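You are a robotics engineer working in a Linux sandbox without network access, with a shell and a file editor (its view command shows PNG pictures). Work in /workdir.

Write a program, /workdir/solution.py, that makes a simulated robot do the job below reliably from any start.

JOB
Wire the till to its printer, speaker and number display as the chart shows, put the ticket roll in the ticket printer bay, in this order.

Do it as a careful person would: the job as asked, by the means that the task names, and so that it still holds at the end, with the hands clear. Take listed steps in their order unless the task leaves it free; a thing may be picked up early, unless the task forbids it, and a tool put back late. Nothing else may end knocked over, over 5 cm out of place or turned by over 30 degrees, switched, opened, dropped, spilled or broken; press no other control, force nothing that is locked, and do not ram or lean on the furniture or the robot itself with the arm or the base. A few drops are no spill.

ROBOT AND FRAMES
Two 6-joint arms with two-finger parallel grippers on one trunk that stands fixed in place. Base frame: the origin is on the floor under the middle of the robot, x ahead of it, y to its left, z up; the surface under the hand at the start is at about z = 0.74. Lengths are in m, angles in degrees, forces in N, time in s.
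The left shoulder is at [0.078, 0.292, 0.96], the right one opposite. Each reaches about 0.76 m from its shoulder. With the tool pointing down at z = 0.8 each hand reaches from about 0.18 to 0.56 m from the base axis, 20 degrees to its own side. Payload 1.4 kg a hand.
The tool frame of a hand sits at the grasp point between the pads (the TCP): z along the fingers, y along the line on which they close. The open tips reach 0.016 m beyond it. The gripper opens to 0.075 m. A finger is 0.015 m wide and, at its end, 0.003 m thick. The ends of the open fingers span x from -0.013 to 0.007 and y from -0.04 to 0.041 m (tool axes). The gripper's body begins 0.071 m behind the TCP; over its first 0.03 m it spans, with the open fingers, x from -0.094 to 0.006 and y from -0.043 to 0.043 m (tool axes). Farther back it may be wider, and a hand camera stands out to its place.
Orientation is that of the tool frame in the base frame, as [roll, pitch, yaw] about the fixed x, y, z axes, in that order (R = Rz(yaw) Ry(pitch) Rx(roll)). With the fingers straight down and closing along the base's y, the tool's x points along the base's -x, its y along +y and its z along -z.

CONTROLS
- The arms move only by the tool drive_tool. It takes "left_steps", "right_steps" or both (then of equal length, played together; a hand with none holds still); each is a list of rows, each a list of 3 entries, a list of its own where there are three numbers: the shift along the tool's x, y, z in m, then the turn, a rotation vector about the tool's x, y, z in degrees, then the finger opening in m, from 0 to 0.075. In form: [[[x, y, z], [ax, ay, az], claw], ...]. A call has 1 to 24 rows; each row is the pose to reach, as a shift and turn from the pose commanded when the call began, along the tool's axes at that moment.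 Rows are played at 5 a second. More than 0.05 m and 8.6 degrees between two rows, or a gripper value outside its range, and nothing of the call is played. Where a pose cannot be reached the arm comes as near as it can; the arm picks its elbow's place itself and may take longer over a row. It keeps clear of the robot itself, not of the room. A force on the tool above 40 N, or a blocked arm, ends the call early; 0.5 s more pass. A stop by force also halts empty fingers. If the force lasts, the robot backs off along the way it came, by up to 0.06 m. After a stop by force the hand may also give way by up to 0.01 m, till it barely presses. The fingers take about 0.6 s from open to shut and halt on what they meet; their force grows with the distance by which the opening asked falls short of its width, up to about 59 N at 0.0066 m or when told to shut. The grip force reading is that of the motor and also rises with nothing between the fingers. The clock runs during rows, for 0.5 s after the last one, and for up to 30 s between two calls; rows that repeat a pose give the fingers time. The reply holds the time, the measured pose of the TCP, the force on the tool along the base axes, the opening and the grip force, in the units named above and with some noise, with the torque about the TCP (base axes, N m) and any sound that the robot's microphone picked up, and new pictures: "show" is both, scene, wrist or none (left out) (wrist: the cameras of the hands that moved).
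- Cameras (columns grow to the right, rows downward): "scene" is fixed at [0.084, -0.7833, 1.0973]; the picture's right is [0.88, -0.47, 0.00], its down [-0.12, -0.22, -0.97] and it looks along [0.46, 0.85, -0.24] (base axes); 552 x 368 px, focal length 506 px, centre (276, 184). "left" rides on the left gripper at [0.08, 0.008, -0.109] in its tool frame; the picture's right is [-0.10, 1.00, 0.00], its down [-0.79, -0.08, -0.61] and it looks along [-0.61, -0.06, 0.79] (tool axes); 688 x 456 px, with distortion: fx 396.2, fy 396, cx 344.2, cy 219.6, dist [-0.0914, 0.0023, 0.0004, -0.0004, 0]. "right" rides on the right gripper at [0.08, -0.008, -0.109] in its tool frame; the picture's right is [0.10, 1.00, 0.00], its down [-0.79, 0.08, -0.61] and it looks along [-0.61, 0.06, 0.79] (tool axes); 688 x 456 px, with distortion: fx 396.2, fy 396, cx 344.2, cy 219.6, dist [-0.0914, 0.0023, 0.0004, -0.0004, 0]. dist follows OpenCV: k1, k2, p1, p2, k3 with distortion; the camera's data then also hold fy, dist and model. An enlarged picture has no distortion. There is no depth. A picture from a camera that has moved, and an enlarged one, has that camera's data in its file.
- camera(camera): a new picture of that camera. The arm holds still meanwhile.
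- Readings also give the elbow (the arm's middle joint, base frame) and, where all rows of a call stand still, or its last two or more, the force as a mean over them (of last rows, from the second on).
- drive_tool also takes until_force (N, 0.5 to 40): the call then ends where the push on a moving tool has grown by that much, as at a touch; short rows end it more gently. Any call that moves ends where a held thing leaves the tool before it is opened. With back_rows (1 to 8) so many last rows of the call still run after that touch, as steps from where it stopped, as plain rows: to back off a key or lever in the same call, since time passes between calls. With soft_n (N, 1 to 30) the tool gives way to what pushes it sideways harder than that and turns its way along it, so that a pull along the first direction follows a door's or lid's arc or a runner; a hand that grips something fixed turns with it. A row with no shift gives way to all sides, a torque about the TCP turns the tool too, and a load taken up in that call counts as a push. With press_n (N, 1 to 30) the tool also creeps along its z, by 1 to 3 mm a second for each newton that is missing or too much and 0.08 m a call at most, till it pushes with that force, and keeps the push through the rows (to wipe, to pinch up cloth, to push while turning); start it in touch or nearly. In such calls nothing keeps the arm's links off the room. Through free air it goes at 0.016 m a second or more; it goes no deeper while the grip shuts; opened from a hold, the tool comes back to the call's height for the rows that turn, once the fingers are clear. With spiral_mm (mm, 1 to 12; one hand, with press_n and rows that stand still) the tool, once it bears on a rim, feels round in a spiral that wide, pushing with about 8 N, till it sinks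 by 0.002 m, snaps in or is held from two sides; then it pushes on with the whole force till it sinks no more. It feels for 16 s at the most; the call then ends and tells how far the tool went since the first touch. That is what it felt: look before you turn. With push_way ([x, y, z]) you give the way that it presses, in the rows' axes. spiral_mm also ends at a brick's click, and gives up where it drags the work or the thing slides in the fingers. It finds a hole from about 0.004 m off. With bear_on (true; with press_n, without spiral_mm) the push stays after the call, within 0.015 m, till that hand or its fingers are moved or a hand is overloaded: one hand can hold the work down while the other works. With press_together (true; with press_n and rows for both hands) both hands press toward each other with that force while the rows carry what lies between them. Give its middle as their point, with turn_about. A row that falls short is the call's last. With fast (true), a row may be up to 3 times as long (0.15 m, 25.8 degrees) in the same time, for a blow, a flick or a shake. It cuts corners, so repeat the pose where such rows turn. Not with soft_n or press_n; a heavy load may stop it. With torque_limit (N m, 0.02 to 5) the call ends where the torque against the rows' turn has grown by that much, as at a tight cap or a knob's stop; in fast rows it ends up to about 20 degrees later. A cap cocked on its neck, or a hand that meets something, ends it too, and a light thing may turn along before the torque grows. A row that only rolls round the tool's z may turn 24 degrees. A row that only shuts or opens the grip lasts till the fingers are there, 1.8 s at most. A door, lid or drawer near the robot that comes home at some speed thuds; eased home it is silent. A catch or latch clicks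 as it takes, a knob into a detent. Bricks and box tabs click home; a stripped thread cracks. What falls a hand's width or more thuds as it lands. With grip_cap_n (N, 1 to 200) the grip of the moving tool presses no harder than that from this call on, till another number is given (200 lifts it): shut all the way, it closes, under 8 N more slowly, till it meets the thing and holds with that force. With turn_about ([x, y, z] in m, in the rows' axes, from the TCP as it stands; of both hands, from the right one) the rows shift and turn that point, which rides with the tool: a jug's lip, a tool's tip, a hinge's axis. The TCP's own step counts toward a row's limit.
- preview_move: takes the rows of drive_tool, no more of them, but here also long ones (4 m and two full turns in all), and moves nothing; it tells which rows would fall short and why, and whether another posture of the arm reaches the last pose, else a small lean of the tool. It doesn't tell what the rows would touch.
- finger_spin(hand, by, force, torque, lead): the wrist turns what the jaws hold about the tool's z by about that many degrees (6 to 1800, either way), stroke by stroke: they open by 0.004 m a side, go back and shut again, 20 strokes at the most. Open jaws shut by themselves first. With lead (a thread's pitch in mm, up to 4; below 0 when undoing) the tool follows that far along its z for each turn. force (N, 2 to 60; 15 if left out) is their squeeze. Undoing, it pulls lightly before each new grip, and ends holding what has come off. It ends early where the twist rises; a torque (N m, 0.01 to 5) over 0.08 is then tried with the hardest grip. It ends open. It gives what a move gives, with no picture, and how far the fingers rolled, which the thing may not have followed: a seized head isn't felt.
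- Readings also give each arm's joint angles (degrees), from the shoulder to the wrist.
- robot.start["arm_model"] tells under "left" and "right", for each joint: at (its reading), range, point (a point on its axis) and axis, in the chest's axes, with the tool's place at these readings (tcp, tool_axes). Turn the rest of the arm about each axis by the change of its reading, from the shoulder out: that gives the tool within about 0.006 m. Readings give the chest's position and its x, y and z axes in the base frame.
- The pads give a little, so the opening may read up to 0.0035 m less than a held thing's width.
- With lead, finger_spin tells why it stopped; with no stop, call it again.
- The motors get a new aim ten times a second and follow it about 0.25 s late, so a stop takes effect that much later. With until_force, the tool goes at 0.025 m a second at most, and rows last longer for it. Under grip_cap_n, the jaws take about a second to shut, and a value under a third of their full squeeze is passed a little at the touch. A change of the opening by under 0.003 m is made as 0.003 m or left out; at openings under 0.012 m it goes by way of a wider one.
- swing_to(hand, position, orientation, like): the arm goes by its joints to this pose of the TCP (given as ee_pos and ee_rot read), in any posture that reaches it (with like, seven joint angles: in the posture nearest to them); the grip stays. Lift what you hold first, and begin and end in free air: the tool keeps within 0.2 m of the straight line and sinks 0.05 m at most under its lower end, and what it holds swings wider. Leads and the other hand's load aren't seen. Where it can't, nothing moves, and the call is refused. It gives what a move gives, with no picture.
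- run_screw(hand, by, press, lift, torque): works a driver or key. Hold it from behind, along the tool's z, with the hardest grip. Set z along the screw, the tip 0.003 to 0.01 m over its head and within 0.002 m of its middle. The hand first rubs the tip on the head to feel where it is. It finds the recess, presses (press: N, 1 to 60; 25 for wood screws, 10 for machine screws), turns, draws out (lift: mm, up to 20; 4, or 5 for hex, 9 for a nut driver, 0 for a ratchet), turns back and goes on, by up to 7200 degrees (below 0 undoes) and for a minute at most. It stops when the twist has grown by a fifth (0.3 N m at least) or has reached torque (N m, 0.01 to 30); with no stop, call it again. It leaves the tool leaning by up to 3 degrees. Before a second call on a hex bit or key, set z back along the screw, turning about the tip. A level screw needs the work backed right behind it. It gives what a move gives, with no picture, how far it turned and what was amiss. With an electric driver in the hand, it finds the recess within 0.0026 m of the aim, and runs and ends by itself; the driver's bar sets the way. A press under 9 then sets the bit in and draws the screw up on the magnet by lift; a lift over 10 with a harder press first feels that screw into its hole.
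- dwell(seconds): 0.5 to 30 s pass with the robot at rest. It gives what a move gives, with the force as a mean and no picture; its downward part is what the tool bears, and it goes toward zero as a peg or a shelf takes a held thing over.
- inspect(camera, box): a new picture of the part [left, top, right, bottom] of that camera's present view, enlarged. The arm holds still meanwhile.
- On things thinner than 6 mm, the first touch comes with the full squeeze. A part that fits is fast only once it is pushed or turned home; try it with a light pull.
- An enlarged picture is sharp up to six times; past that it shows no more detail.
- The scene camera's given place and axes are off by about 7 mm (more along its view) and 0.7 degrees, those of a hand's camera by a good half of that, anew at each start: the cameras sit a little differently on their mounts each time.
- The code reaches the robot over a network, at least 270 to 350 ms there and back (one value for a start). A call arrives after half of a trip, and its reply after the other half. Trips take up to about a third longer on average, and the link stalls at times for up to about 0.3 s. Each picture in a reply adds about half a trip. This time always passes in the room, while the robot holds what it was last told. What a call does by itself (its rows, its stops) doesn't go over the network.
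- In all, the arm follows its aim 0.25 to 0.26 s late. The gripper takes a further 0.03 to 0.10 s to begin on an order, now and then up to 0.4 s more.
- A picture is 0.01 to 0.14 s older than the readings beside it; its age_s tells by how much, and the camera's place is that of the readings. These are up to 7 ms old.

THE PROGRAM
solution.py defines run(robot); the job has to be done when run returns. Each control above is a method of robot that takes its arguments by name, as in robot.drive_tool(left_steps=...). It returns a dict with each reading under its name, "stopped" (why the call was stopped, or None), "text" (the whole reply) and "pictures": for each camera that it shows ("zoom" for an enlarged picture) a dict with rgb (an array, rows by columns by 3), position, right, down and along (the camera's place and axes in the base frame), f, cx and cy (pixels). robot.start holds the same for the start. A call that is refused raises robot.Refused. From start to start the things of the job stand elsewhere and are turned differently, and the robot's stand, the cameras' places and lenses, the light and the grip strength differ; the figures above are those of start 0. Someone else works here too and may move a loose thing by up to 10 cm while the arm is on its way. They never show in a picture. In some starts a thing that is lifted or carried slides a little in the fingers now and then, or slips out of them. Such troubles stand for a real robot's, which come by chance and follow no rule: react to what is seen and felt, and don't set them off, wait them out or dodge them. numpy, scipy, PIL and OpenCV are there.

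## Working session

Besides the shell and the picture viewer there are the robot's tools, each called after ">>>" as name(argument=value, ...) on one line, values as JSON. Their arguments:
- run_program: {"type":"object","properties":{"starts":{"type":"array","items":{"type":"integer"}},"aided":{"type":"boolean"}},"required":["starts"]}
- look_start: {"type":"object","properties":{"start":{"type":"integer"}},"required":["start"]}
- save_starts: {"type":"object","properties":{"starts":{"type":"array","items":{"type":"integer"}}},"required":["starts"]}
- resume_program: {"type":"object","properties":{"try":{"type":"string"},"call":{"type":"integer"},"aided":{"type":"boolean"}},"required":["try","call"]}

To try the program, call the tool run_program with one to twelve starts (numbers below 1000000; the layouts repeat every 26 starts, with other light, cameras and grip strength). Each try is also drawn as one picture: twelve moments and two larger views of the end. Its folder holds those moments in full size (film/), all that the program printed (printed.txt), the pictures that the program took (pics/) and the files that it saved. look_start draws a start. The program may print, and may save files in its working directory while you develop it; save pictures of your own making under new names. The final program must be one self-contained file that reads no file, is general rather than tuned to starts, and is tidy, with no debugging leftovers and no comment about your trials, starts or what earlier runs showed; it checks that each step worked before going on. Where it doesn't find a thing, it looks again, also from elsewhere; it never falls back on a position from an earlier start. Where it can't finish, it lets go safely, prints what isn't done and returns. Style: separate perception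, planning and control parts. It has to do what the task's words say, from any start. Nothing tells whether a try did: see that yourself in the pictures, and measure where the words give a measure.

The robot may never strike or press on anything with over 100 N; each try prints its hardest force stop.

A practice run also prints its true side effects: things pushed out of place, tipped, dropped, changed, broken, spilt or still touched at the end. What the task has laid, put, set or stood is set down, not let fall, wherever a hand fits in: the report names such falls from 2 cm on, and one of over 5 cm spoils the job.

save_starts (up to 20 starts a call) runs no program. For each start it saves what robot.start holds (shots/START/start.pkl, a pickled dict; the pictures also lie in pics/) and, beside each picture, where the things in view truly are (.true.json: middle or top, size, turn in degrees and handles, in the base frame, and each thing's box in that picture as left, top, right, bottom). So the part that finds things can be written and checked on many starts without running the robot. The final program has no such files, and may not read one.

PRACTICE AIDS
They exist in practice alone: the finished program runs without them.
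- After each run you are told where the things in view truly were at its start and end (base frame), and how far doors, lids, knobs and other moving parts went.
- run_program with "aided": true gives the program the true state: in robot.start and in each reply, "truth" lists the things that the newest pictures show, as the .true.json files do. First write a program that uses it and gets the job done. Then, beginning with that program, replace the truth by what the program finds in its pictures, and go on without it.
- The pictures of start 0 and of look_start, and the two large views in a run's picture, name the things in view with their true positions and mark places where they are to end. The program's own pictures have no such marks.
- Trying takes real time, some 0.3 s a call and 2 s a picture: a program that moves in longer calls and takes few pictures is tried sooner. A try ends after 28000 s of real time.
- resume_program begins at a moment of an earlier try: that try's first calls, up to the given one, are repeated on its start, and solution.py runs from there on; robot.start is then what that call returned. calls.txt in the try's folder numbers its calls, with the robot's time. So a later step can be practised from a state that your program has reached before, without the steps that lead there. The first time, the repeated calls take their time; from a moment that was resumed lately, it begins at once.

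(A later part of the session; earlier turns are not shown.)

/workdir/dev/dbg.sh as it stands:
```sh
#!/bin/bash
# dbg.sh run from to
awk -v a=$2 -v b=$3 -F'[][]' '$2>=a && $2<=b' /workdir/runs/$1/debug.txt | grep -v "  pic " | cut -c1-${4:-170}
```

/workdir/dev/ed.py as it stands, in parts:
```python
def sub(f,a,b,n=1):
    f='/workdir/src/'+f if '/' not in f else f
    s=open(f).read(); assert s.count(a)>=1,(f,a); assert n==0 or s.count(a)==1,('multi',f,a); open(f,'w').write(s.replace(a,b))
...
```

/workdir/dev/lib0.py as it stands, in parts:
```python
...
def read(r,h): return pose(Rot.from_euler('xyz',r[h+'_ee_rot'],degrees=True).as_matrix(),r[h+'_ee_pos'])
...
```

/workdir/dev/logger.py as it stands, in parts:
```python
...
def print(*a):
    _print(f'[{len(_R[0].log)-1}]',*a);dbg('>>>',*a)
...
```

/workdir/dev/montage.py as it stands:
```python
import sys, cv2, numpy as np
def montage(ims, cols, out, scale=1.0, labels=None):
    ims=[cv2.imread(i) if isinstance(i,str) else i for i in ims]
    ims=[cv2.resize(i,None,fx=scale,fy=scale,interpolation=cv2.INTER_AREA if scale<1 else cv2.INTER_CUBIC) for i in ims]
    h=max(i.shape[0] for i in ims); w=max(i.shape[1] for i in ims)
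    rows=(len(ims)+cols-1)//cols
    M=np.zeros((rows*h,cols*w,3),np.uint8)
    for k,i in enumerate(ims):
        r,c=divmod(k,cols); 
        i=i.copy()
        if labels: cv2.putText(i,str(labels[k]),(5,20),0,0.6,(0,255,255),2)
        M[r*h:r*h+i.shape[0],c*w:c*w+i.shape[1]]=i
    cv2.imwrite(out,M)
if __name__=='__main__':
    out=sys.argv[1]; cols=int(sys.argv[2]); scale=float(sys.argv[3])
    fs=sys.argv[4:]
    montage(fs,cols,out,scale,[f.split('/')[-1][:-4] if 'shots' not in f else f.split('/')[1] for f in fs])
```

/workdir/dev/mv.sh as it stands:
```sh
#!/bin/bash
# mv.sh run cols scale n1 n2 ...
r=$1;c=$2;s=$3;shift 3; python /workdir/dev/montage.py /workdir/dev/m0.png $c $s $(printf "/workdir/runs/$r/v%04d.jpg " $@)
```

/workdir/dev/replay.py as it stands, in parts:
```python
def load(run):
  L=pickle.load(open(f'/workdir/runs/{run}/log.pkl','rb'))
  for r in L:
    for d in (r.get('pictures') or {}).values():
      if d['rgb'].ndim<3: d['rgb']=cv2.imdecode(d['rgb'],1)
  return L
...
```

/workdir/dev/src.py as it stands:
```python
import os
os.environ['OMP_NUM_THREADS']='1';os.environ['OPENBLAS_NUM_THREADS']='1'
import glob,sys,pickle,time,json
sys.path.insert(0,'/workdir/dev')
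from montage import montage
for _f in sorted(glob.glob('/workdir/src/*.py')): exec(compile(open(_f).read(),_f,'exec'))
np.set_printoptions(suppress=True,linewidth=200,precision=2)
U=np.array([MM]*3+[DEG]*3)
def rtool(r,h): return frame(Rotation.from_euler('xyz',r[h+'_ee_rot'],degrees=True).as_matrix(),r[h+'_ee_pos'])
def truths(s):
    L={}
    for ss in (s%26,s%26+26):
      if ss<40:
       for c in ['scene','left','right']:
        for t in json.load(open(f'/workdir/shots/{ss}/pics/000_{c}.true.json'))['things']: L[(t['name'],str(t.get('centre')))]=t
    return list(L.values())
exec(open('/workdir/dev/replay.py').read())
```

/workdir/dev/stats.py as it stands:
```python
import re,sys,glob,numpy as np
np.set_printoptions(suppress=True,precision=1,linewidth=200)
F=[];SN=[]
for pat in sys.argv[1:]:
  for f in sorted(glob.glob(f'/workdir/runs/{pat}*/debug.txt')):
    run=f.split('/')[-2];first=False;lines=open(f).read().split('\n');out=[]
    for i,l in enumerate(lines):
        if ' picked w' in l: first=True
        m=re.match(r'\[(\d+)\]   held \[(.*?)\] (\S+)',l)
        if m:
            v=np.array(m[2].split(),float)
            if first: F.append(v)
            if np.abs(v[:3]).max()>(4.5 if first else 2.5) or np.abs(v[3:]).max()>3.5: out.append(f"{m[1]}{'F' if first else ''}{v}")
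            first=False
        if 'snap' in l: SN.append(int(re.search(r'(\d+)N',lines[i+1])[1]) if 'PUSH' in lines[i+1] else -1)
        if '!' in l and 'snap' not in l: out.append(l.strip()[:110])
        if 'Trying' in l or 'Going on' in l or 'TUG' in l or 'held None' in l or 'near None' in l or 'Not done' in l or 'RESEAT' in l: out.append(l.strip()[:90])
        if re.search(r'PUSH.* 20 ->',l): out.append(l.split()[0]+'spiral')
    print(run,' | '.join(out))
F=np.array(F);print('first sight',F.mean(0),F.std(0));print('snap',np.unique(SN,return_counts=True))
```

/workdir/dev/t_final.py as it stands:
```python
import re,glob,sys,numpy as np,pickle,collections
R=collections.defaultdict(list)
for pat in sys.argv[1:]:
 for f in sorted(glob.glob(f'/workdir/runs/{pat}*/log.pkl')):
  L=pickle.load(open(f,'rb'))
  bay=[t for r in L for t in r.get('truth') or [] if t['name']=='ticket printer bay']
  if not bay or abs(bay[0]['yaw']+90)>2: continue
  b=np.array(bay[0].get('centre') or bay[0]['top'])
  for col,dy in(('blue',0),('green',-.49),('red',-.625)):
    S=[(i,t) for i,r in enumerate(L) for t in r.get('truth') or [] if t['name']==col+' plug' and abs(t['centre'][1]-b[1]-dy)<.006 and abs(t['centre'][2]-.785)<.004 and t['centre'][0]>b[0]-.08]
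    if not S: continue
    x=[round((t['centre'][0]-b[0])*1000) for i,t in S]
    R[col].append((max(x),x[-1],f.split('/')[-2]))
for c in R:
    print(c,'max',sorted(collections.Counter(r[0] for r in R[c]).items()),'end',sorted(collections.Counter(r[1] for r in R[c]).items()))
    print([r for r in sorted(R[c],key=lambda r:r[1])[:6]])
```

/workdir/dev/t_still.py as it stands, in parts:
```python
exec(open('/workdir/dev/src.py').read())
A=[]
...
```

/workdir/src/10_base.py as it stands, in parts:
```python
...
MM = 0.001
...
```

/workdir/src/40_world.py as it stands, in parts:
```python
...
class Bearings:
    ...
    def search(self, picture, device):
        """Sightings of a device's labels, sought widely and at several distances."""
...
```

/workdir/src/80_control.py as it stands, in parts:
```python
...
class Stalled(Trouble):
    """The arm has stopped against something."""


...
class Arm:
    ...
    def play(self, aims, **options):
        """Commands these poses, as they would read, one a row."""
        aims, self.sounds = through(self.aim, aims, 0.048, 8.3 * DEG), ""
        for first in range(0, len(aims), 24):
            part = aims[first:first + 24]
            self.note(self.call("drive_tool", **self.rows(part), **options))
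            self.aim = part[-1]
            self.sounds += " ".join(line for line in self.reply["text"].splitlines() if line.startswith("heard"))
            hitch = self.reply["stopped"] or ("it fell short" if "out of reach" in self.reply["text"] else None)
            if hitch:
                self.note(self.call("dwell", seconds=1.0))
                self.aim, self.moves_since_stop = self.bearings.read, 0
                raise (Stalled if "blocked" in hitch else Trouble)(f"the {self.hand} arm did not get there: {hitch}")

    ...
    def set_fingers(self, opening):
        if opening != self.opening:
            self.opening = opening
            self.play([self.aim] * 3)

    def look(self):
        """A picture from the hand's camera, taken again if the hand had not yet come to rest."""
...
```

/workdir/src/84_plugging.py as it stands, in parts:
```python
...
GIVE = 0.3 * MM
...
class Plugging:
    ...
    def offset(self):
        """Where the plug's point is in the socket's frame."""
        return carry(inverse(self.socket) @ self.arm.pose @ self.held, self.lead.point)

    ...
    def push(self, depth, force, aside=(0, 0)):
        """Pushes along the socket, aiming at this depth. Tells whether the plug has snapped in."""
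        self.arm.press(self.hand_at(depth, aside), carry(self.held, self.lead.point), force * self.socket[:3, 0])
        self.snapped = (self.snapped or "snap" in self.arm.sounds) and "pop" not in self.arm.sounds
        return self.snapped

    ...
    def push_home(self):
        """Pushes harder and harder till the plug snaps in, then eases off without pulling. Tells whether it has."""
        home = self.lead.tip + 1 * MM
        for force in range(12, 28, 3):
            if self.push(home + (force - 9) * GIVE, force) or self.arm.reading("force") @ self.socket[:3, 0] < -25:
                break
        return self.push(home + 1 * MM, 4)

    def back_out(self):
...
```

>>> run_program(starts=[84,51,62,92,50,70,73,40,55,66,45,58], aided=true)

```text
start 84: the program ran to its end; ended at 523 s after 381 calls; force stops 0; side effects: none; picture: runs/034_start84/film.png
truly, at the start (base frame, m): blue lead middle [0.358, 0.087, 0.743]; blue plug middle [0.419, -0.025, 0.746], turned -110.0 degrees; blue plug middle [0.476, 0.135, 0.746], turned -110.0 degrees; green lead middle [0.336, -0.154, 0.743]; green plug middle [0.436, -0.137, 0.746], turned -121.0 degrees; green plug middle [0.369, -0.249, 0.746], turned -121.0 degrees; red lead middle [0.302, -0.231, 0.742]; red plug middle [0.452, -0.078, 0.746], turned -98.0 degrees; red plug middle [0.406, -0.42, 0.746], turned -98.0 degrees; ticket roll middle [0.489, 0.343, 0.773], turned 85.0 degrees; ticket printer bay top [0.584, 0.21, 0.82], turned -90.0 degrees; roll holder middle [0.49, 0.343, 0.745], turned 85.0 degrees; cream till middle [0.674, -0.049, 0.808], turned -88.0 degrees
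truly, at the end (base frame, m): blue lead middle [0.419, 0.125, 0.768]; blue plug middle [0.499, 0.035, 0.785], turned -88.0 degrees; blue plug middle [0.523, 0.21, 0.785], turned -90.0 degrees; green lead middle [0.437, -0.221, 0.777]; green plug middle [0.505, -0.155, 0.785], turned -88.0 degrees; green plug middle [0.524, -0.28, 0.785], turned -90.0 degrees; red lead middle [0.384, -0.248, 0.756]; red plug middle [0.5, -0.075, 0.785], turned -87.0 degrees; red plug middle [0.522, -0.415, 0.785], turned -90.0 degrees; ticket roll middle [0.586, 0.208, 0.849], turned 90.0 degrees; ticket printer bay top [0.584, 0.21, 0.82], turned -90.0 degrees; roll holder middle [0.49, 0.341, 0.745], turned 85.0 degrees
[47] Plugged the blue lead into the printer.
[89] Plugged the blue lead into the till.
[141] Plugged the green lead into the till.
[183] Trying again, as the right arm did not get there: it fell short.
[204] Going on, though the right arm did not get there: it fell short.
[255] Trying again, as the right arm did not get there: it fell short.
[276] Going on, though the right arm did not get there: it fell short.
[317] Plugged the red lead into the display.
[381] The job is done.
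[381] real time 902 cpu 50

start 51: the program ran to its end; ended at 617 s after 424 calls; force stops 0; side effects: none; picture: runs/034_start51/film.png
truly, at the start (base frame, m): blue lead middle [0.295, 0.197, 0.743]; blue plug middle [0.413, 0.131, 0.746], turned -74.0 degrees; blue plug middle [0.365, 0.294, 0.746], turned -74.0 degrees; green lead middle [0.217, 0.062, 0.744]; green plug middle [0.297, 0.124, 0.746], turned -92.0 degrees; green plug middle [0.293, -0.006, 0.746], turned -92.0 degrees; red lead middle [0.25, -0.148, 0.742]; red plug middle [0.336, 0.049, 0.746], turned -77.0 degrees; red plug middle [0.415, -0.287, 0.746], turned -77.0 degrees; ticket roll middle [0.475, 0.546, 0.773], turned 58.0 degrees; ticket printer bay top [0.534, 0.36, 0.82], turned -90.0 degrees; roll holder middle [0.475, 0.546, 0.745], turned 58.0 degrees
truly, at the end (base frame, m): blue lead middle [0.383, 0.293, 0.766]; blue plug middle [0.478, 0.199, 0.785], turned -96.0 degrees; blue plug middle [0.473, 0.36, 0.785], turned -90.0 degrees; green lead middle [0.391, -0.06, 0.777]; green plug middle [0.458, 0.009, 0.785], turned -96.0 degrees; green plug middle [0.474, -0.13, 0.785], turned -90.0 degrees; red lead middle [0.347, -0.083, 0.756]; red plug middle [0.465, 0.089, 0.785], turned -96.0 degrees; red plug middle [0.472, -0.265, 0.785], turned -90.0 degrees; ticket roll middle [0.537, 0.36, 0.849], turned 90.0 degrees; ticket printer bay top [0.534, 0.36, 0.82], turned -90.0 degrees; roll holder middle [0.475, 0.546, 0.745], turned 58.0 degrees
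[45] Plugged the blue lead into the printer.
[87] Plugged the blue lead into the till.
[174] Plugged the green lead into the speaker.
[256] Plugged the green lead into the till.
[308] Plugged the red lead into the till.
[351] Plugged the red lead into the display.
[424] The job is done.
[424] real time 957 cpu 57

start 62: the program ran to its end; ended at 618 s after 415 calls; force stops 0; side effects: none; picture: runs/034_start62/film.png
truly, at the start (base frame, m): blue lead middle [0.311, 0.118, 0.743]; blue plug middle [0.377, 0.008, 0.746], turned -107.0 degrees; blue plug middle [0.427, 0.171, 0.746], turned -107.0 degrees; green lead middle [0.221, -0.184, 0.744]; green plug middle [0.244, -0.082, 0.746], turned -50.0 degrees; green plug middle [0.318, -0.189, 0.746], turned -50.0 degrees; red lead middle [0.244, -0.246, 0.742]; red plug middle [0.393, -0.092, 0.746], turned -98.0 degrees; red plug middle [0.347, -0.434, 0.746], turned -98.0 degrees; ticket roll middle [0.31, 0.407, 0.773], turned 13.0 degrees; ticket printer bay top [0.534, 0.16, 0.82], turned -90.0 degrees; roll holder middle [0.31, 0.406, 0.745], turned 13.0 degrees; cream till middle [0.64, -0.076, 0.808], turned -84.0 degrees
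truly, at the end (base frame, m): blue lead middle [0.374, 0.077, 0.767]; blue plug middle [0.46, -0.004, 0.785], turned -84.0 degrees; blue plug middle [0.473, 0.16, 0.785], turned -90.0 degrees; green lead middle [0.4, -0.263, 0.777]; green plug middle [0.479, -0.193, 0.785], turned -84.0 degrees; green plug middle [0.474, -0.33, 0.785], turned -90.0 degrees; red lead middle [0.345, -0.295, 0.757]; red plug middle [0.469, -0.113, 0.785], turned -84.0 degrees; red plug middle [0.472, -0.465, 0.785], turned -90.0 degrees; ticket roll middle [0.534, 0.159, 0.849], turned -90.0 degrees; ticket printer bay top [0.534, 0.16, 0.82], turned -90.0 degrees; roll holder middle [0.31, 0.406, 0.745], turned 13.0 degrees
[57] Plugged the blue lead into the printer.
[102] Plugged the blue lead into the till.
[166] Plugged the green lead into the speaker.
[195] Trying again, as the green plug has slid in the fingers.
[245] Plugged the green lead into the till.
[295] Plugged the red lead into the display.
[339] Plugged the red lead into the till.
[415] The job is done.
[415] real time 951 cpu 54

start 92: the program ran to its end; ended at 494 s after 363 calls; force stops 0; side effects: none; picture: runs/034_start92/film.png
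truly, at the start (base frame, m): blue lead middle [0.287, 0.283, 0.743]; blue plug middle [0.371, 0.186, 0.746], turned -97.0 degrees; blue plug middle [0.392, 0.355, 0.746], turned -97.0 degrees; green lead middle [0.298, -0.127, 0.743]; green plug middle [0.323, -0.029, 0.746], turned -54.0 degrees; green plug middle [0.399, -0.135, 0.746], turned -54.0 degrees; red lead middle [0.228, -0.098, 0.742]; red plug middle [0.373, 0.061, 0.746], turned -96.0 degrees; red plug middle [0.339, -0.283, 0.746], turned -96.0 degrees; ticket roll middle [0.468, 0.429, 0.773], turned 59.0 degrees; ticket printer bay top [0.534, 0.31, 0.82], turned -90.0 degrees; roll holder middle [0.469, 0.428, 0.745], turned 59.0 degrees; cream till middle [0.642, 0.065, 0.808], turned -87.0 degrees
truly, at the end (base frame, m): blue lead middle [0.376, 0.227, 0.767]; blue plug middle [0.464, 0.146, 0.785], turned -87.0 degrees; blue plug middle [0.473, 0.31, 0.785], turned -90.0 degrees; green lead middle [0.398, -0.113, 0.777]; green plug middle [0.475, -0.044, 0.785], turned -87.0 degrees; green plug middle [0.474, -0.18, 0.785], turned -90.0 degrees; red lead middle [0.345, -0.144, 0.757]; red plug middle [0.469, 0.036, 0.785], turned -87.0 degrees; red plug middle [0.472, -0.315, 0.785], turned -90.0 degrees; ticket roll middle [0.535, 0.309, 0.849], turned 90.0 degrees; ticket printer bay top [0.534, 0.31, 0.82], turned -90.0 degrees; roll holder middle [0.469, 0.428, 0.745], turned 59.0 degrees
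[48] Plugged the blue lead into the till.
[91] Plugged the blue lead into the printer.
[141] Plugged the green lead into the speaker.
[187] Plugged the green lead into the till.
[236] Trying again, as the right arm did not get there: it fell short.
[256] Going on, though the right arm did not get there: it fell short.
[297] Plugged the red lead into the till.
[363] The job is done.
[363] real time 875 cpu 47

start 50: the program ran to its end; ended at 565 s after 388 calls; force stops 0; side effects: none; picture: runs/034_start50/film.png
truly, at the start (base frame, m): blue lead middle [0.339, 0.394, 0.743]; blue plug middle [0.443, 0.32, 0.746], turned -84.0 degrees; blue plug middle [0.425, 0.489, 0.746], turned -84.0 degrees; green lead middle [0.368, 0.073, 0.743]; green plug middle [0.436, 0.148, 0.746], turned -82.0 degrees; green plug middle [0.455, 0.02, 0.746], turned -82.0 degrees; red lead middle [0.283, 0.035, 0.742]; red plug middle [0.335, 0.243, 0.746], turned -68.0 degrees; red plug middle [0.467, -0.076, 0.746], turned -67.0 degrees; ticket roll middle [0.478, 0.389, 0.773], turned 151.0 degrees; ticket printer bay top [0.584, 0.46, 0.82], turned -90.0 degrees; roll holder middle [0.478, 0.39, 0.745], turned 151.0 degrees
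truly, at the end (base frame, m): blue lead middle [0.43, 0.375, 0.768]; blue plug middle [0.522, 0.29, 0.785], turned -90.0 degrees; blue plug middle [0.523, 0.46, 0.785], turned -89.0 degrees; green lead middle [0.447, 0.035, 0.777]; green plug middle [0.524, 0.1, 0.785], turned -90.0 degrees; green plug middle [0.524, -0.03, 0.785], turned -90.0 degrees; red lead middle [0.396, 0.006, 0.757]; red plug middle [0.522, 0.18, 0.785], turned -90.0 degrees; red plug middle [0.522, -0.165, 0.785], turned -90.0 degrees; ticket roll middle [0.584, 0.462, 0.849], turned 90.0 degrees; ticket printer bay top [0.584, 0.46, 0.82], turned -90.0 degrees; roll holder middle [0.478, 0.39, 0.745], turned 151.0 degrees
[45] Plugged the blue lead into the till.
[88] Plugged the blue lead into the printer.
[138] Plugged the green lead into the speaker.
[177] Plugged the green lead into the till.
[273] Plugged the red lead into the display.
[315] Plugged the red lead into the till.
[388] The job is done.
[388] real time 900 cpu 51

start 70: the program ran to its end; ended at 490 s after 337 calls; force stops 0; side effects: none; picture: runs/034_start70/film.png
truly, at the start (base frame, m): blue lead middle [0.324, 0.074, 0.743]; blue plug middle [0.418, -0.013, 0.746], turned -91.0 degrees; blue plug middle [0.422, 0.157, 0.746], turned -91.0 degrees; green lead middle [0.297, -0.176, 0.743]; green plug middle [0.366, -0.102, 0.746], turned -82.0 degrees; green plug middle [0.383, -0.231, 0.746], turned -82.0 degrees; red lead middle [0.304, -0.236, 0.742]; red plug middle [0.42, -0.055, 0.746], turned -86.0 degrees; red plug middle [0.444, -0.399, 0.746], turned -86.0 degrees; ticket roll middle [0.533, 0.474, 0.773], turned 26.0 degrees; ticket printer bay top [0.584, 0.21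, 0.82], turned -90.0 degrees
truly, at the end (base frame, m): blue lead middle [0.426, 0.129, 0.767]; blue plug middle [0.516, 0.045, 0.785], turned -90.0 degrees; blue plug middle [0.523, 0.21, 0.785], turned -90.0 degrees; green lead middle [0.443, -0.214, 0.778]; green plug middle [0.516, -0.145, 0.785], turned -90.0 degrees; green plug middle [0.523, -0.28, 0.785], turned -90.0 degrees; red lead middle [0.393, -0.243, 0.757]; red plug middle [0.514, -0.065, 0.785], turned -90.0 degrees; red plug middle [0.521, -0.415, 0.785], turned -90.0 degrees; ticket roll middle [0.585, 0.21, 0.849], turned 90.0 degrees; ticket printer bay top [0.584, 0.21, 0.82], turned -90.0 degrees; roll holder middle [0.534, 0.473, 0.745], turned 26.0 degrees
[47] Plugged the blue lead into the printer.
[89] Plugged the blue lead into the till.
[138] Plugged the green lead into the speaker.
[182] Plugged the green lead into the till.
[231] Plugged the red lead into the display.
[270] Plugged the red lead into the till.
[337] The job is done.
[337] real time 796 cpu 47

start 73: the program ran to its end; ended at 472 s after 333 calls; force stops 0; side effects: none; picture: runs/034_start73/film.png
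truly, at the start (base frame, m): blue lead middle [0.279, 0.023, 0.743]; blue plug middle [0.395, -0.032, 0.746], turned -74.0 degrees; blue plug middle [0.348, 0.131, 0.746], turned -74.0 degrees; green lead middle [0.291, -0.22, 0.743]; green plug middle [0.362, -0.146, 0.746], turned -81.0 degrees; green plug middle [0.372, -0.268, 0.746], turned -75.0 degrees; red lead middle [0.285, -0.239, 0.742]; red plug middle [0.433, -0.08, 0.746], turned -87.0 degrees; red plug middle [0.4, -0.422, 0.746], turned -98.0 degrees; ticket roll middle [0.501, 0.326, 0.773], turned 2.0 degrees; ticket printer bay top [0.534, 0.16, 0.82], turned -90.0 degrees; roll holder middle [0.501, 0.325, 0.745], turned 2.0 degrees; cream till middle [0.651, -0.106, 0.808], turned -93.0 degrees
truly, at the end (base frame, m): blue lead middle [0.385, 0.075, 0.766]; blue plug middle [0.483, -0.008, 0.785], turned -93.0 degrees; blue plug middle [0.473, 0.16, 0.785], turned -90.0 degrees; green lead middle [0.397, -0.262, 0.778]; green plug middle [0.474, -0.198, 0.785], turned -93.0 degrees; green plug middle [0.474, -0.33, 0.785], turned -90.0 degrees; red lead middle [0.349, -0.289, 0.757]; red plug middle [0.476, -0.118, 0.785], turned -93.0 degrees; red plug middle [0.472, -0.465, 0.785], turned -90.0 degrees; ticket roll middle [0.535, 0.161, 0.849], turned -89.0 degrees; ticket printer bay top [0.534, 0.16, 0.82], turned -90.0 degrees; roll holder middle [0.501, 0.325, 0.745], turned 2.0 degrees
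[45] Plugged the blue lead into the printer.
[86] Plugged the blue lead into the till.
[135] Plugged the green lead into the speaker.
[178] Plugged the green lead into the till.
[229] Plugged the red lead into the display.
[267] Plugged the red lead into the till.
[333] The job is done.
[333] real time 760 cpu 45

start 40: the program ran to its end; ended at 490 s after 345 calls; force stops 0; side effects: none; picture: runs/034_start40/film.png
truly, at the start (base frame, m): blue lead middle [0.287, 0.283, 0.743]; blue plug middle [0.371, 0.186, 0.746], turned -97.0 degrees; blue plug middle [0.392, 0.355, 0.746], turned -97.0 degrees; green lead middle [0.298, -0.127, 0.743]; green plug middle [0.323, -0.029, 0.746], turned -54.0 degrees; green plug middle [0.399, -0.135, 0.746], turned -54.0 degrees; red lead middle [0.228, -0.098, 0.742]; red plug middle [0.373, 0.061, 0.746], turned -96.0 degrees; red plug middle [0.339, -0.283, 0.746], turned -96.0 degrees; ticket roll middle [0.468, 0.429, 0.773], turned 59.0 degrees; ticket printer bay top [0.534, 0.31, 0.82], turned -90.0 degrees; roll holder middle [0.469, 0.428, 0.745], turned 59.0 degrees; cream till middle [0.642, 0.065, 0.808], turned -87.0 degrees
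truly, at the end (base frame, m): blue lead middle [0.376, 0.227, 0.767]; blue plug middle [0.464, 0.146, 0.785], turned -87.0 degrees; blue plug middle [0.474, 0.31, 0.785], turned -90.0 degrees; green lead middle [0.398, -0.113, 0.777]; green plug middle [0.475, -0.044, 0.785], turned -87.0 degrees; green plug middle [0.474, -0.18, 0.785], turned -90.0 degrees; red lead middle [0.345, -0.144, 0.757]; red plug middle [0.469, 0.036, 0.785], turned -87.0 degrees; red plug middle [0.472, -0.315, 0.785], turned -90.0 degrees; ticket roll middle [0.535, 0.31, 0.849], turned 90.0 degrees; ticket printer bay top [0.534, 0.31, 0.82], turned -90.0 degrees; roll holder middle [0.468, 0.428, 0.745], turned 59.0 degrees
[49] Plugged the blue lead into the till.
[95] Plugged the blue lead into the printer.
[145] Plugged the green lead into the speaker.
[187] Plugged the green lead into the till.
[237] Plugged the red lead into the display.
[281] Plugged the red lead into the till.
[345] The job is done.
[345] real time 817 cpu 44

start 55: the program ran to its end; ended at 518 s after 349 calls; force stops 0; side effects: none; picture: runs/034_start55/film.png
truly, at the start (base frame, m): blue lead middle [0.308, -0.029, 0.743]; blue plug middle [0.394, -0.124, 0.746], turned -96.0 degrees; blue plug middle [0.412, 0.045, 0.746], turned -96.0 degrees; green lead middle [0.314, -0.271, 0.743]; green plug middle [0.351, -0.176, 0.746], turned -61.0 degrees; green plug middle [0.412, -0.293, 0.746], turned -62.0 degrees; red lead middle [0.265, -0.351, 0.742]; red plug middle [0.423, -0.205, 0.746], turned -97.0 degrees; red plug middle [0.36, -0.543, 0.746], turned -100.0 degrees; ticket roll middle [0.332, 0.216, 0.773], turned -68.0 degrees; ticket printer bay top [0.534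, 0.06, 0.82], turned -90.0 degrees; roll holder middle [0.331, 0.216, 0.745], turned -68.0 degrees; cream till middle [0.647, -0.198, 0.808], turned -92.0 degrees
truly, at the end (base frame, m): blue lead middle [0.382, -0.021, 0.766]; blue plug middle [0.478, -0.102, 0.785], turned -92.0 degrees; blue plug middle [0.474, 0.06, 0.785], turned -90.0 degrees; green lead middle [0.397, -0.36, 0.778]; green plug middle [0.472, -0.292, 0.785], turned -92.0 degrees; green plug middle [0.474, -0.43, 0.785], turned -90.0 degrees; red lead middle [0.348, -0.385, 0.757]; red plug middle [0.472, -0.212, 0.785], turned -92.0 degrees; red plug middle [0.471, -0.565, 0.785], turned -90.0 degrees; ticket roll middle [0.534, 0.06, 0.849], turned -90.0 degrees; ticket printer bay top [0.534, 0.06, 0.82], turned -90.0 degrees; roll holder middle [0.331, 0.217, 0.745], turned -68.0 degrees; cream till middle [0.647, -0.198, 0.808], turned -92.0 degrees
[60] Plugged the blue lead into the printer.
[103] Plugged the blue lead into the till.
[156] Plugged the green lead into the speaker.
[195] Plugged the green lead into the till.
[243] Plugged the red lead into the till.
[283] Plugged the red lead into the display.
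[349] The job is done.
[349] real time 836 cpu 47

start 66: the program ran to its end; ended at 509 s after 355 calls; force stops 0; side effects: none; picture: runs/034_start66/film.png
truly, at the start (base frame, m): blue lead middle [0.287, 0.283, 0.743]; blue plug middle [0.371, 0.186, 0.746], turned -97.0 degrees; blue plug middle [0.392, 0.355, 0.746], turned -97.0 degrees; green lead middle [0.298, -0.127, 0.743]; green plug middle [0.323, -0.029, 0.746], turned -54.0 degrees; green plug middle [0.399, -0.135, 0.746], turned -54.0 degrees; red lead middle [0.228, -0.098, 0.742]; red plug middle [0.373, 0.061, 0.746], turned -96.0 degrees; red plug middle [0.339, -0.283, 0.746], turned -96.0 degrees; ticket roll middle [0.468, 0.429, 0.773], turned 59.0 degrees; ticket printer bay top [0.534, 0.31, 0.82], turned -90.0 degrees; roll holder middle [0.469, 0.428, 0.745], turned 59.0 degrees; cream till middle [0.642, 0.065, 0.808], turned -87.0 degrees
truly, at the end (base frame, m): blue lead middle [0.376, 0.227, 0.767]; blue plug middle [0.464, 0.146, 0.785], turned -87.0 degrees; blue plug middle [0.473, 0.31, 0.785], turned -90.0 degrees; green lead middle [0.398, -0.113, 0.777]; green plug middle [0.474, -0.18, 0.785], turned -90.0 degrees; red lead middle [0.345, -0.144, 0.757]; red plug middle [0.469, 0.036, 0.785], turned -87.0 degrees; red plug middle [0.472, -0.315, 0.785], turned -90.0 degrees; ticket roll middle [0.535, 0.311, 0.849], turned 90.0 degrees; ticket printer bay top [0.534, 0.31, 0.82], turned -90.0 degrees; roll holder middle [0.469, 0.428, 0.745], turned 59.0 degrees
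[47] Plugged the blue lead into the till.
[88] Plugged the blue lead into the printer.
[137] Plugged the green lead into the speaker.
[179] Plugged the green lead into the till.
[228] Trying again, as the right arm did not get there: it fell short.
[248] Going on, though the right arm did not get there: it fell short.
[291] Plugged the red lead into the till.
[355] The job is done.
[355] real time 818 cpu 47

start 45: the program ran to its end; ended at 488 s after 343 calls; force stops 0; side effects: none; picture: runs/034_start45/film.png
truly, at the start (base frame, m): blue lead middle [0.36, 0.221, 0.743]; blue plug middle [0.397, 0.099, 0.746], turned -122.0 degrees; blue plug middle [0.486, 0.243, 0.746], turned -122.0 degrees; green lead middle [0.314, -0.049, 0.743]; green plug middle [0.396, 0.01, 0.746], turned -94.0 degrees; green plug middle [0.386, -0.12, 0.746], turned -94.0 degrees; red lead middle [0.256, -0.131, 0.74]; red plug middle [0.378, 0.046, 0.746], turned -88.0 degrees; red plug middle [0.391, -0.299, 0.746], turned -88.0 degrees; ticket roll middle [0.38, 0.4, 0.773], turned 80.0 degrees; ticket printer bay top [0.584, 0.31, 0.82], turned -90.0 degrees; roll holder middle [0.381, 0.4, 0.745], turned 80.0 degrees; cream till middle [0.687, 0.049, 0.808], turned -87.0 degrees
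truly, at the end (base frame, m): blue lead middle [0.425, 0.221, 0.768]; blue plug middle [0.51, 0.13, 0.785], turned -87.0 degrees; blue plug middle [0.524, 0.31, 0.785], turned -90.0 degrees; green lead middle [0.443, -0.122, 0.777]; green plug middle [0.52, -0.06, 0.785], turned -87.0 degrees; green plug middle [0.523, -0.18, 0.785], turned -90.0 degrees; red lead middle [0.389, -0.153, 0.757]; red plug middle [0.514, 0.02, 0.785], turned -87.0 degrees; red plug middle [0.521, -0.315, 0.785], turned -90.0 degrees; ticket roll middle [0.585, 0.31, 0.849], turned 90.0 degrees; ticket printer bay top [0.584, 0.31, 0.82], turned -90.0 degrees; roll holder middle [0.38, 0.4, 0.745], turned 80.0 degrees
[51] Plugged the blue lead into the printer.
[94] Plugged the blue lead into the till.
[147] Plugged the green lead into the speaker.
[189] Plugged the green lead into the till.
[238] Plugged the red lead into the display.
[279] Plugged the red lead into the till.
[343] The job is done.
[343] real time 785 cpu 48

start 58: the program ran to its end; ended at 521 s after 359 calls; force stops 0; side effects: none; picture: runs/034_start58/film.png
truly, at the start (base frame, m): blue lead middle [0.358, 0.087, 0.743]; blue plug middle [0.419, -0.025, 0.746], turned -110.0 degrees; blue plug middle [0.476, 0.135, 0.746], turned -110.0 degrees; green lead middle [0.336, -0.154, 0.743]; green plug middle [0.436, -0.137, 0.746], turned -121.0 degrees; green plug middle [0.369, -0.249, 0.746], turned -121.0 degrees; red lead middle [0.302, -0.231, 0.742]; red plug middle [0.452, -0.078, 0.746], turned -98.0 degrees; red plug middle [0.406, -0.42, 0.746], turned -98.0 degrees; ticket roll middle [0.489, 0.343, 0.773], turned 85.0 degrees; ticket printer bay top [0.584,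 0.21, 0.82], turned -90.0 degrees; roll holder middle [0.49, 0.343, 0.745], turned 85.0 degrees; cream till middle [0.674, -0.049, 0.808], turned -88.0 degrees
truly, at the end (base frame, m): blue lead middle [0.419, 0.125, 0.767]; blue plug middle [0.499, 0.035, 0.785], turned -88.0 degrees; blue plug middle [0.524, 0.21, 0.785], turned -90.0 degrees; green lead middle [0.437, -0.221, 0.777]; green plug middle [0.505, -0.155, 0.785], turned -88.0 degrees; green plug middle [0.524, -0.28, 0.785], turned -90.0 degrees; red lead middle [0.384, -0.247, 0.757]; red plug middle [0.501, -0.075, 0.785], turned -88.0 degrees; red plug middle [0.522, -0.415, 0.785], turned -90.0 degrees; ticket roll middle [0.585, 0.209, 0.849], turned 91.0 degrees; ticket printer bay top [0.584, 0.21, 0.82], turned -90.0 degrees; roll holder middle [0.49, 0.343, 0.745], turned 85.0 degrees
[49] Plugged the blue lead into the printer.
[95] Plugged the blue lead into the till.
[146] Plugged the green lead into the speaker.
[190] Plugged the green lead into the till.
[238] Plugged the red lead into the till.
[278] Trying again, as the right arm did not get there: it fell short.
[359] The job is done.
[359] real time 853 cpu 48
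```

```bash
cd /workdir; dev/dbg.sh 034_start84 176 210 200; dev/dbg.sh 034_start58 272 296 200; python - <<'E'
import pickle
for run,n in(('84',182),('84',203),('84',254),('92',235),('66',227),('58',277)):
    L=pickle.load(open(f'/workdir/runs/034_start{run}/log.pkl','rb'))
    print(run,n,[l for l in L[n]['text'].split('\n') if not l.startswith(('left_','right_','chest','time'))],L[n]['right_joint angles'],L[n-1]['right_joint angles'],L[n]['call'][1]['right_steps'])
E
```

```text
[176]  PUSH 2 0N [0. 0.] 1 -> [ 2.  -0.9 -0.6 -0.1  0.2  0. ] f [ 1.9  0.5 -1.2]
[177]  PUSH 6 4N [0. 0.] 1 -> [ 6.7 -0.2  1.   0.2 -0.2 -0. ] f [-7.9  0.8 -0.2]
[178]  PUSH 10 9N [0. 0.] 1 -> [13.5  0.7  1.9  0.1 -0.7  0. ] f [-7.3 -0.9 -4. ]
[179]  PUSH 16 12N [0. 0.] 1 -> [16.9 -0.4  2.1 -0.  -0.2  0. ] f [-16.5  -0.8   0.5]
[180]    ! ['heard: snap'] None
[180]  PUSH 17 15N [0. 0.] 1 -> [21.7  0.6  3.7  0.1 -1.  -0.1] f [-11.7   0.4  -7.1]
[181]  PUSH 16 4N [0. 0.] 1 -> [18.9  0.1  1.4  0.  -0.6  0.1] f [ 4.4  0.1 -7.6]
[183] >>> Trying again, as the right arm did not get there: it fell short.
[188]   SEATED green 1.00 [ 3.3  0.1 -2.7] out -0.5
[188] RESEAT the green lead into the speaker 0.0
[188] STUDY right the green lead into the speaker
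[191]  device (546,-281,740.0,h0) off [ 0.  -0.7  0.2 -2.   0.7  0.6] mount [ 5.4  4.1 -5.5 -0.2 -0.2 -0.3]
[199]  grasp w 0.0108 f [-0.8, -0.4, 1.1]
[200]  PUSH 16 12N [0. 0.] 1 -> [18.3 -0.3  2.6 -0.1 -0.3 -0.1] f [-13.9  -0.7   6.4]
[201]  PUSH 16 4N [0. 0.] 1 -> [15.8  1.2  0.3 -0.2  0.3  0.1] f [-10.5  -0.7   9.9]
[204] >>> Going on, though the right arm did not get there: it fell short.
[208]   SEATED green 1.00 [ 1.3  0.1 -1.1] out -0.4
[272]  PUSH 2 0N [0. 0.] 1 -> [1.7 0.  0.3 0.1 0.  0.1] f [-1.   0.9  1. ]
[273]  PUSH 6 4N [0. 0.] 1 -> [ 5.6  0.7  0.9  0.2 -0.4  0.2] f [-5.7  0.2  1.5]
[274]  PUSH 10 9N [0. 0.] 1 -> [10.1  1.3  1.9  0.4 -0.3  0.4] f [-17.9   1.4   4.3]
[275]    ! ['heard: snap'] None
[275]  PUSH 12 12N [0. 0.] 1 -> [14.6  1.2  3.3  0.2 -0.8  0.4] f [-12.7   1.5  -0.7]
[276]  PUSH 12 4N [0. 0.] 1 -> [12.9  0.3  1.4  0.4 -0.3  0.2] f [-5.   1.3  0.7]
[278] >>> Trying again, as the right arm did not get there: it fell short.
[283]   SEATED red 0.97 [ 1.9  0.2 -1.4] out -0.3
[283] RESEAT the red lead into the display 0.0
[283] STUDY right the red lead into the display
[286]  device (544,-417,740.0,h0) off [ 0.  -0.7  0.5 -1.8  0.6  0.5] mount [-4.2 -0.5  6.7  0.3 -0.5  0.3]
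[293]  grasp w 0.0108 f [-0.2, 0.2, 1.6]
[294]  PUSH 12 12N [0. 0.] 1 -> [13.7  0.4  3.1  0.2 -0.7  0.1] f [-20.    1.4   2. ]
[295]  PUSH 12 4N [0. 0.] 1 -> [11.7  0.   1.1  0.3  0.2 -0. ] f [-7.8  0.6  2.8]
84 182 ["right hand out of reach, approached as far as the arm can: row 1 (row 1: the arm can't take that pose from this posture; short by 0.0 m and 4.0 degrees)", "right joints allow a turn about the tool's z of: [120.0, -120.0]"] [2.5, 31.5, 0.0, 119.9, -12.3, 90.6, 1.8] [2.5, 31.4, 0.0, 119.9, -12.4, 90.7, 1.8] [[[0.0, 0.0, 0.0], [0.0, 0.0, 0.0], 0.026000000000000002], [[0.0, 0.0, 0.0], [0.0, 0.0, 0.0], 0.026000000000000002], [[0.0, 0.0, 0.0], [0.0, 0.0, 0.0], 0.026000000000000002]]Traceback (most recent call last):
  File "<stdin>", line 4, in <module>
KeyError: 'right_steps'
```

```bash
cd /workdir; cat > dev/t_short.py <<'E'
exec(open('/workdir/dev/src.py').read())
import re,collections
for pat in sys.argv[1:]:
  F=[];G=[]
  for f in sorted(glob.glob(f'/workdir/runs/{pat}*/log.pkl')):
    L=pickle.load(open(f,'rb'))
    for i,r in enumerate(L):
        if i and r['call'][0]=='drive_tool' and 'out of reach' in r['text']: print(f.split('/')[-2],i,[l for l in r['text'].split('\n') if 'out of reach' in l][0][55:],[l for l in r['text'].split('\n') if 'stop' in l])
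    D=open(f.replace('log.pkl','debug.txt')).read().split('\n')
    for a,b in zip(D,D[1:]):
        m=re.search(r'PUSH (1\d) ([04])N.*-> \[(.*?)\] f \[(.*?)\]',a)
        if m and 'PUSH' not in b: F.append(np.r_[float(m[3].split()[0])-float(m[1]),np.array(m[4].split(),float)])
  F=np.array(F);print(pat,len(F),F.mean(0),F.std(0),F.max(0))
E
python dev/t_short.py 033 034; python dev/t_final.py 034; grep -h RESEAT runs/034*/debug.txt; grep -h "SEATED" runs/034*/debug.txt | sed 's/.*out //' | sort -n | uniq -c | tr '\n' ';'; python dev/stats.py 034 | cut -c1-300; grep -c "PUSH -8" runs/03[34]*/debug.txt
```

```text
033 72 [ 1.13  2.18  0.04 -2.01] [0.93 2.86 1.29 2.54] [2.9 9.6 4.4 4.3]
034_start58 277 an: row 1 (row 1: the arm can't take that pose from this posture; short by 0.0 m and 4.0 degrees) []
034_start66 227 an: row 1 (row 1: the arm can't take that pose from this posture; short by 0.0 m and 4.0 degrees) []
034_start66 246 an: row 1 (row 1: the arm can't take that pose from this posture; short by 0.0 m and 4.0 degrees) []
034_start84 182 an: row 1 (row 1: the arm can't take that pose from this posture; short by 0.0 m and 4.0 degrees) []
034_start84 202 an: row 1 (row 1: the arm can't take that pose from this posture; short by 0.0 m and 5.0 degrees) []
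034_start84 254 an: row 1 (row 1: the arm can't take that pose from this posture; short by 0.0 m and 4.0 degrees) []
034_start84 274 an: row 1 (row 1: the arm can't take that pose from this posture; short by 0.0 m and 4.0 degrees) []
034_start92 235 an: row 1 (row 1: the arm can't take that pose from this posture; short by 0.0 m and 4.0 degrees) []
034_start92 254 an: row 1 (row 1: the arm can't take that pose from this posture; short by 0.0 m and 5.0 degrees) []
034 78 [ 1.77 -2.34  0.08 -0.87] [1.3  3.54 1.31 3.19] [4.5 4.4 3.3 9.9]
blue max [(-61, 7), (-60, 5)] end [(-61, 8), (-60, 4)]
[(-61, -61, '034_start50'), (-61, -61, '034_start51'), (-60, -61, '034_start62'), (-61, -61, '034_start66'), (-61, -61, '034_start70'), (-61, -61, '034_start73')]
green max [(-61, 2), (-60, 10)] end [(-61, 2), (-60, 10)]
[(-61, -61, '034_start45'), (-61, -61, '034_start70'), (-60, -60, '034_start40'), (-60, -60, '034_start50'), (-60, -60, '034_start51'), (-60, -60, '034_start55')]
red max [(-63, 3), (-62, 9)] end [(-63, 3), (-62, 9)]
[(-63, -63, '034_start45'), (-63, -63, '034_start55'), (-63, -63, '034_start70'), (-62, -62, '034_start40'), (-62, -62, '034_start50'), (-62, -62, '034_start51')]
[192] RESEAT the green lead into the speaker 0.00418537998787714
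[283] RESEAT the red lead into the display 0.0
[233] RESEAT the red lead into the display 0.0
[188] RESEAT the green lead into the speaker 0.0
[260] RESEAT the red lead into the till 0.0
[241] RESEAT the red lead into the display 0.0
      1 -0.8;      9 -0.7;     16 -0.6;     33 -0.5;     36 -0.4;     16 -0.3;     10 -0.2;      2 -0.1;      1 -0.0;      1 0.0;     10 0.1;      2 0.2;      1 0.3;      2 0.4;      3 0.5;      3 0.6;      1 0.7;      2 0.8;      2 4.2;      1 4.3;034_start40 
034_start45 
034_start50 79[ 3.1 -0.8 -0.6 -0.  -1.2 -1.2] | [192] RESEAT the green lead into the speaker 0.00418537998787714
034_start51 
034_start55 
034_start58 [278] >>> Trying again, as the right arm did not get there: it fell short. | [283] RESEAT the red lead into the display 0.0
034_start62 195F[ 7.7  0.6 -3.2  0.   2.6 -0. ] | [195] >>> Trying again, as the green plug has slid in the fingers.
034_start66 [228] >>> Trying again, as the right arm did not get there: it fell short. | [233] RESEAT the red lead into the display 0.0 | [248] >>> Going on, though the right arm did not get there: it fell short.
034_start70 
034_start73 
034_start84 [183] >>> Trying again, as the right arm did not get there: it fell short. | [188] RESEAT the green lead into the speaker 0.0 | [204] >>> Going on, though the right arm did not get there: it fell short. | [255] >>> Trying again, as the right arm did not get there: it fell short. | [260] 
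034_start92 [236] >>> Trying again, as the right arm did not get there: it fell short. | [241] RESEAT the red lead into the display 0.0 | [256] >>> Going on, though the right arm did not get there: it fell short.
first sight [ 0.4  0.2  0.2 -0.1 -0.1  0.1] [1.9 0.3 0.8 0.5 0.6 0.4]
snap (array([ 9, 12, 15, 18]), array([ 1, 35, 33,  3]))
runs/033_start43/debug.txt:0
runs/033_start51/debug.txt:1
runs/033_start56/debug.txt:0
runs/033_start62/debug.txt:0
runs/033_start63/debug.txt:0
runs/033_start65/debug.txt:1
runs/033_start71/debug.txt:0
runs/033_start81/debug.txt:1
runs/033_start84/debug.txt:0
runs/033_start87/debug.txt:3
runs/033_start88/debug.txt:0
runs/033_start89/debug.txt:0
runs/034_start40/debug.txt:0
runs/034_start45/debug.txt:0
runs/034_start50/debug.txt:0
runs/034_start51/debug.txt:0
runs/034_start55/debug.txt:0
runs/034_start58/debug.txt:0
runs/034_start62/debug.txt:0
runs/034_start66/debug.txt:0
runs/034_start70/debug.txt:0
runs/034_start73/debug.txt:0
runs/034_start84/debug.txt:0
runs/034_start92/debug.txt:0
```

```bash
cd /workdir; cat > /tmp/e4.py <<'E'
exec(open('/workdir/dev/ed.py').read())
f='84_plugging.py'
sub(f,"        return self.push(home + 1 * MM, 4)\n","        return self.push(max(home, self.offset()[0] - force * GIVE), 2.5)\n")
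f='80_control.py'
sub(f,'"""The arm has stopped against something."""','"""The arm has come to rest short of its command."""')
sub(f,'''raise (Stalled if "blocked" in hitch else Trouble)(f"the {self.hand} arm did not get there: {hitch}")''',
'''kind = Stalled if "blocked" in hitch or not self.reply["stopped"] else Trouble
                raise kind(f"the {self.hand} arm did not get there: {hitch}")''')
sub(f,'''            self.opening = opening
            self.play([self.aim] * 3)
''','''            self.opening = opening
            with suppress(Stalled):
                self.play([self.aim] * 3)
''')
E
python /tmp/e4.py; dev/build.sh; python dev/lint.py; dev/build.sh dev/logger.py; dev/dbg.sh 033_start87 85 136 170; dev/dbg.sh 034_start50 178 215 150; dev/mv.sh 034_start50 3 0.6 186 189 192
```

```text
2308 solution.py
longish match_area 33
longish find_row 33
undefined set()
2458 solution.py
[86]   held [ 0.4 -0.1  0.1 -0.   0.  -0.2] 1.00
[86]  SIGHT [-3.5  1.6  1.6 -0.  -0.1  0.2] true [0.488, 0.046, 0.787] -87.0 90
[88]   held [-0.3  0.2  0.1  0.1 -0.1  0.1] 0.98
[88]  SIGHT [-3.7  1.8  1.   0.1 -0.1  0.2] true [0.488, 0.046, 0.786] -87.0 90
[90]   held [ 0.1 -0.  -0.1 -0.   0.1 -0. ] 1.00
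[90]  SIGHT [-4.3  1.2 -0.1  0.1  0.   0.1] true [0.488, 0.046, 0.785] -87.0 90
[91]  PUSH 2 0N [0. 0.] 1 -> [ 2.6 -0.5  2.8 -0.1 -0.4  0.3] f [-2.   1.4  0.8]
[92]  PUSH 6 4N [0. 0.] 1 -> [ 5.1 -0.6  2.9  0.2 -0.2 -0. ] f [-7.6  2.9  0.8]
[93]  PUSH 10 9N [0. 0.] 1 -> [ 7.2 -0.1  2.5  0.7  0.5 -0.4] f [-17.6   2.2   5. ]
[94]  PUSH -8 0N [0. 0.] 1 -> [-9.2  3.  -1.4  0.3  0.2 -0.2] f [ 2.2 -1.  -1.6]
[96]   held [ 0.4  0.  -0.2  0.1 -0.4  0.5] 1.00
[96]  SIGHT [-9.1  4.3 -2.7  0.5  0.   0.3] true [0.482, 0.049, 0.783] -87.0 90
[98]   held [-0.5  0.1  0.3  0.   0.3 -0.2] 0.98
[98]  SIGHT [-4.9 -1.5  2.8 -0.3 -0.  -0.3] true [0.487, 0.043, 0.788] -88.0 90
[100]   held [ 1.1  0.8  0.1 -0.2 -0.1 -0.1] 0.95
[100]  SIGHT [-4.   1.2 -0.4 -0.1 -0.1 -0.3] true [0.487, 0.046, 0.785] -87.0 90
[102]   held [-0.9 -0.9 -0.   0.2 -0.  -0. ] 1.00
[102]  SIGHT [-3.7  1.2  0.4 -0.  -0.   0.2] true [0.488, 0.046, 0.786] -87.0 90
[103]  PUSH 2 0N [0. 0.] 1 -> [ 1.9 -0.4  3.3 -0.2 -0.2 -0.1] f [-1.9  0.7  0.8]
[104]  PUSH 6 4N [0. 0.] 1 -> [ 5.5 -0.5  3.7 -0.2 -0.3 -0.1] f [-5.3 -1.5  1.7]
[105]  PUSH 10 9N [0. 0.] 1 -> [ 7.8 -0.8  3.2  0.3  0.4 -0.5] f [-15.7   1.7   3.5]
[106]  PUSH -8 0N [0. 0.] 1 -> [-9.9  0.9 -0.5  0.   0.2 -0.3] f [ 2.8 -1.5 -1. ]
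[108]   held [-0.4  0.1 -0.2 -0.   0.2  0. ] 0.98
[108]  SIGHT [-10.8   1.8  -2.    0.2   0.6  -0.3] true [0.481, 0.046, 0.783] -88.0 90
[110]   held [ 0.3  0.   0.1 -0.  -0.  -0. ] 0.98
[110]  SIGHT [-4.6 -3.3  1.3 -0.2  0.  -0.2] true [0.487, 0.042, 0.786] -88.0 90
[112]   held [ 3.2 -0.9 -0.3 -0.1 -1.1 -0.8] 0.95
[112]  SIGHT [-1.  -3.7  0.2 -0.3 -1.  -1.1] true [0.488, 0.042, 0.786] -88.0 90
[114]   held [-3.4  0.8  0.2  0.2  1.1  0.8] 0.98
[114]  SIGHT [-6.6  1.  -0.7  0.5  0.8  0.8] true [0.485, 0.045, 0.785] -86.0 89
[115]  PUSH 2 0N [-1.5  0. ] 1 -> [ 1.8 -0.7  0.  -0.1  0.1  0.2] f [-2.8  1.3  1. ]
[116]  PUSH 6 4N [-1.5  0. ] 1 -> [ 5.7 -1.2  2.3 -0.1 -0.1 -0.1] f [ 0.4 -3.8 -1.9]
[117]  PUSH 10 9N [-1.5  0. ] 1 -> [ 7.2 -0.9  1.7  0.6  0.4 -0.3] f [-14.4   3.2   2.9]
[118]  PUSH -8 0N [0. 0.] 1 -> [-7.  -1.1  0.   0.2  0.1 -0.2] f [ 2.1 -1.7 -0.8]
[120]   held [-0.1 -0.1 -0.1  0.1  0.1  0. ] 1.00
[120]  SIGHT [-7.8 -0.3 -1.   0.5  0.3 -0.1] true [0.485, 0.044, 0.784] -87.0 90
[122]   held [ 0.2  0.2 -0.3  0.  -0.1  0. ] 0.98
[122]  SIGHT [-5.  -0.4 -0.2  0.1 -0.1 -0.3] true [0.487, 0.044, 0.785] -88.0 90
[124]   held [ 0.2 -0.1  0.7 -0.1 -0.   0. ] 1.00
[124]  SIGHT [-3.7  0.9  2.  -0.1 -0.2  0.1] true [0.488, 0.046, 0.787] -87.0 90
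[126]   held [-0.4  0.1 -0.1 -0.   0.  -0.1] 0.98
[126]  SIGHT [-4.6  1.8  0.9 -0.  -0.  -0.1] true [0.487, 0.047, 0.786] -87.0 90
[127]  PUSH 2 0N [1.5 0. ] 1 -> [ 3.9  2.   2.5 -0.3 -0.4  0.2] f [-3.   0.9  0.5]
[128]  PUSH 6 4N [1.5 0. ] 1 -> [ 6.3  1.4  1.8 -0.5 -0.3  0.1] f [-2.7  0.2 -1.8]
[129]  PUSH 10 9N [1.5 0. ] 1 -> [12.7  1.2  2.9 -0.6 -0.6  0.3] f [-8.1  1.9 -4.1]
[130]  PUSH 15 12N [0. 0.] 1 -> [15.5  1.3  3.2  0.1 -0.2  0.2] f [-13.9   3.4  -1. ]
[131]    ! ['heard: snap'] None
[131]  PUSH 16 15N [0. 0.] 1 -> [20.7  1.7  3.7 -0.3 -0.9  0.5] f [-10.8  -0.9   0.1]
[132]  PUSH 14 -3N [0. 0.] 1 -> [14.3 -1.8  0.6 -0.2 -0.2 -0.1] f [ 6.5 -0.7 -1.1]
[133]  PUSH 14 9N [0. 0.] 1 -> [18.8  0.9  3.4 -0.4 -1.   0.5] f [-5.1  0.3 -5. ]
[134]  PUSH 14 0N [0. 0.] 1 -> [15.4 -1.1  1.5 -0.3 -0.8  0. ] f [ 4.8 -2.7 -2.3]
[136] >>> Plugged the blue lead into the till.
[181]   SEATED green 0.98 [ 1.6  0.  -1.2] out -0.6
[186]   SEATED green 1.00 [-3.1 -3.  -1.4] out 4.2
[189]   SEATED green 1.00 [-3.1 -3.1 -1.4] out 4.2
[192]   SEATED green 1.00 [-2.2 -3.2 -2.3] out 4.3
[192] RESEAT the green lead into the speaker 0.00418537998787714
[192] STUDY right the green lead into the speaker
[198]  device (530,-26,740.0,h-0) off [-0.   0.6 -0.5  1.8 -0.8  0.1] mount [-2.   2.8 -3.2 -0.1 -0.4 -0.3]
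[206]  grasp w 0.0108 f [0.7, 0.1, 2.0]
[207]  PUSH 16 12N [0. 0.] 1 -> [14.6 -2.3  2.3 -0.4  0.2 -0.3] f [-11.1   3.9   6.6]
[208]  PUSH 17 15N [0. 0.] 1 -> [15.3 -2.9  2.3 -0.5  0.4 -0.4] f [-20.   -2.6   4.9]
[209]  PUSH 18 18N [0. 0.] 1 -> [16.3 -3.8  2.9 -0.7  0.4 -0.4] f [-22.9  -1.    3.2]
[210]  PUSH 19 21N [0. 0.] 1 -> [17.4 -4.1  3.5 -0.8  0.3 -0.6] f [-26.3   0.2   4.5]
[211]  PUSH 16 4N [0. 0.] 1 -> [12.1 -1.5 -0.3 -0.5  0.5  0. ] f [-7.4  3.3  6.3]
```

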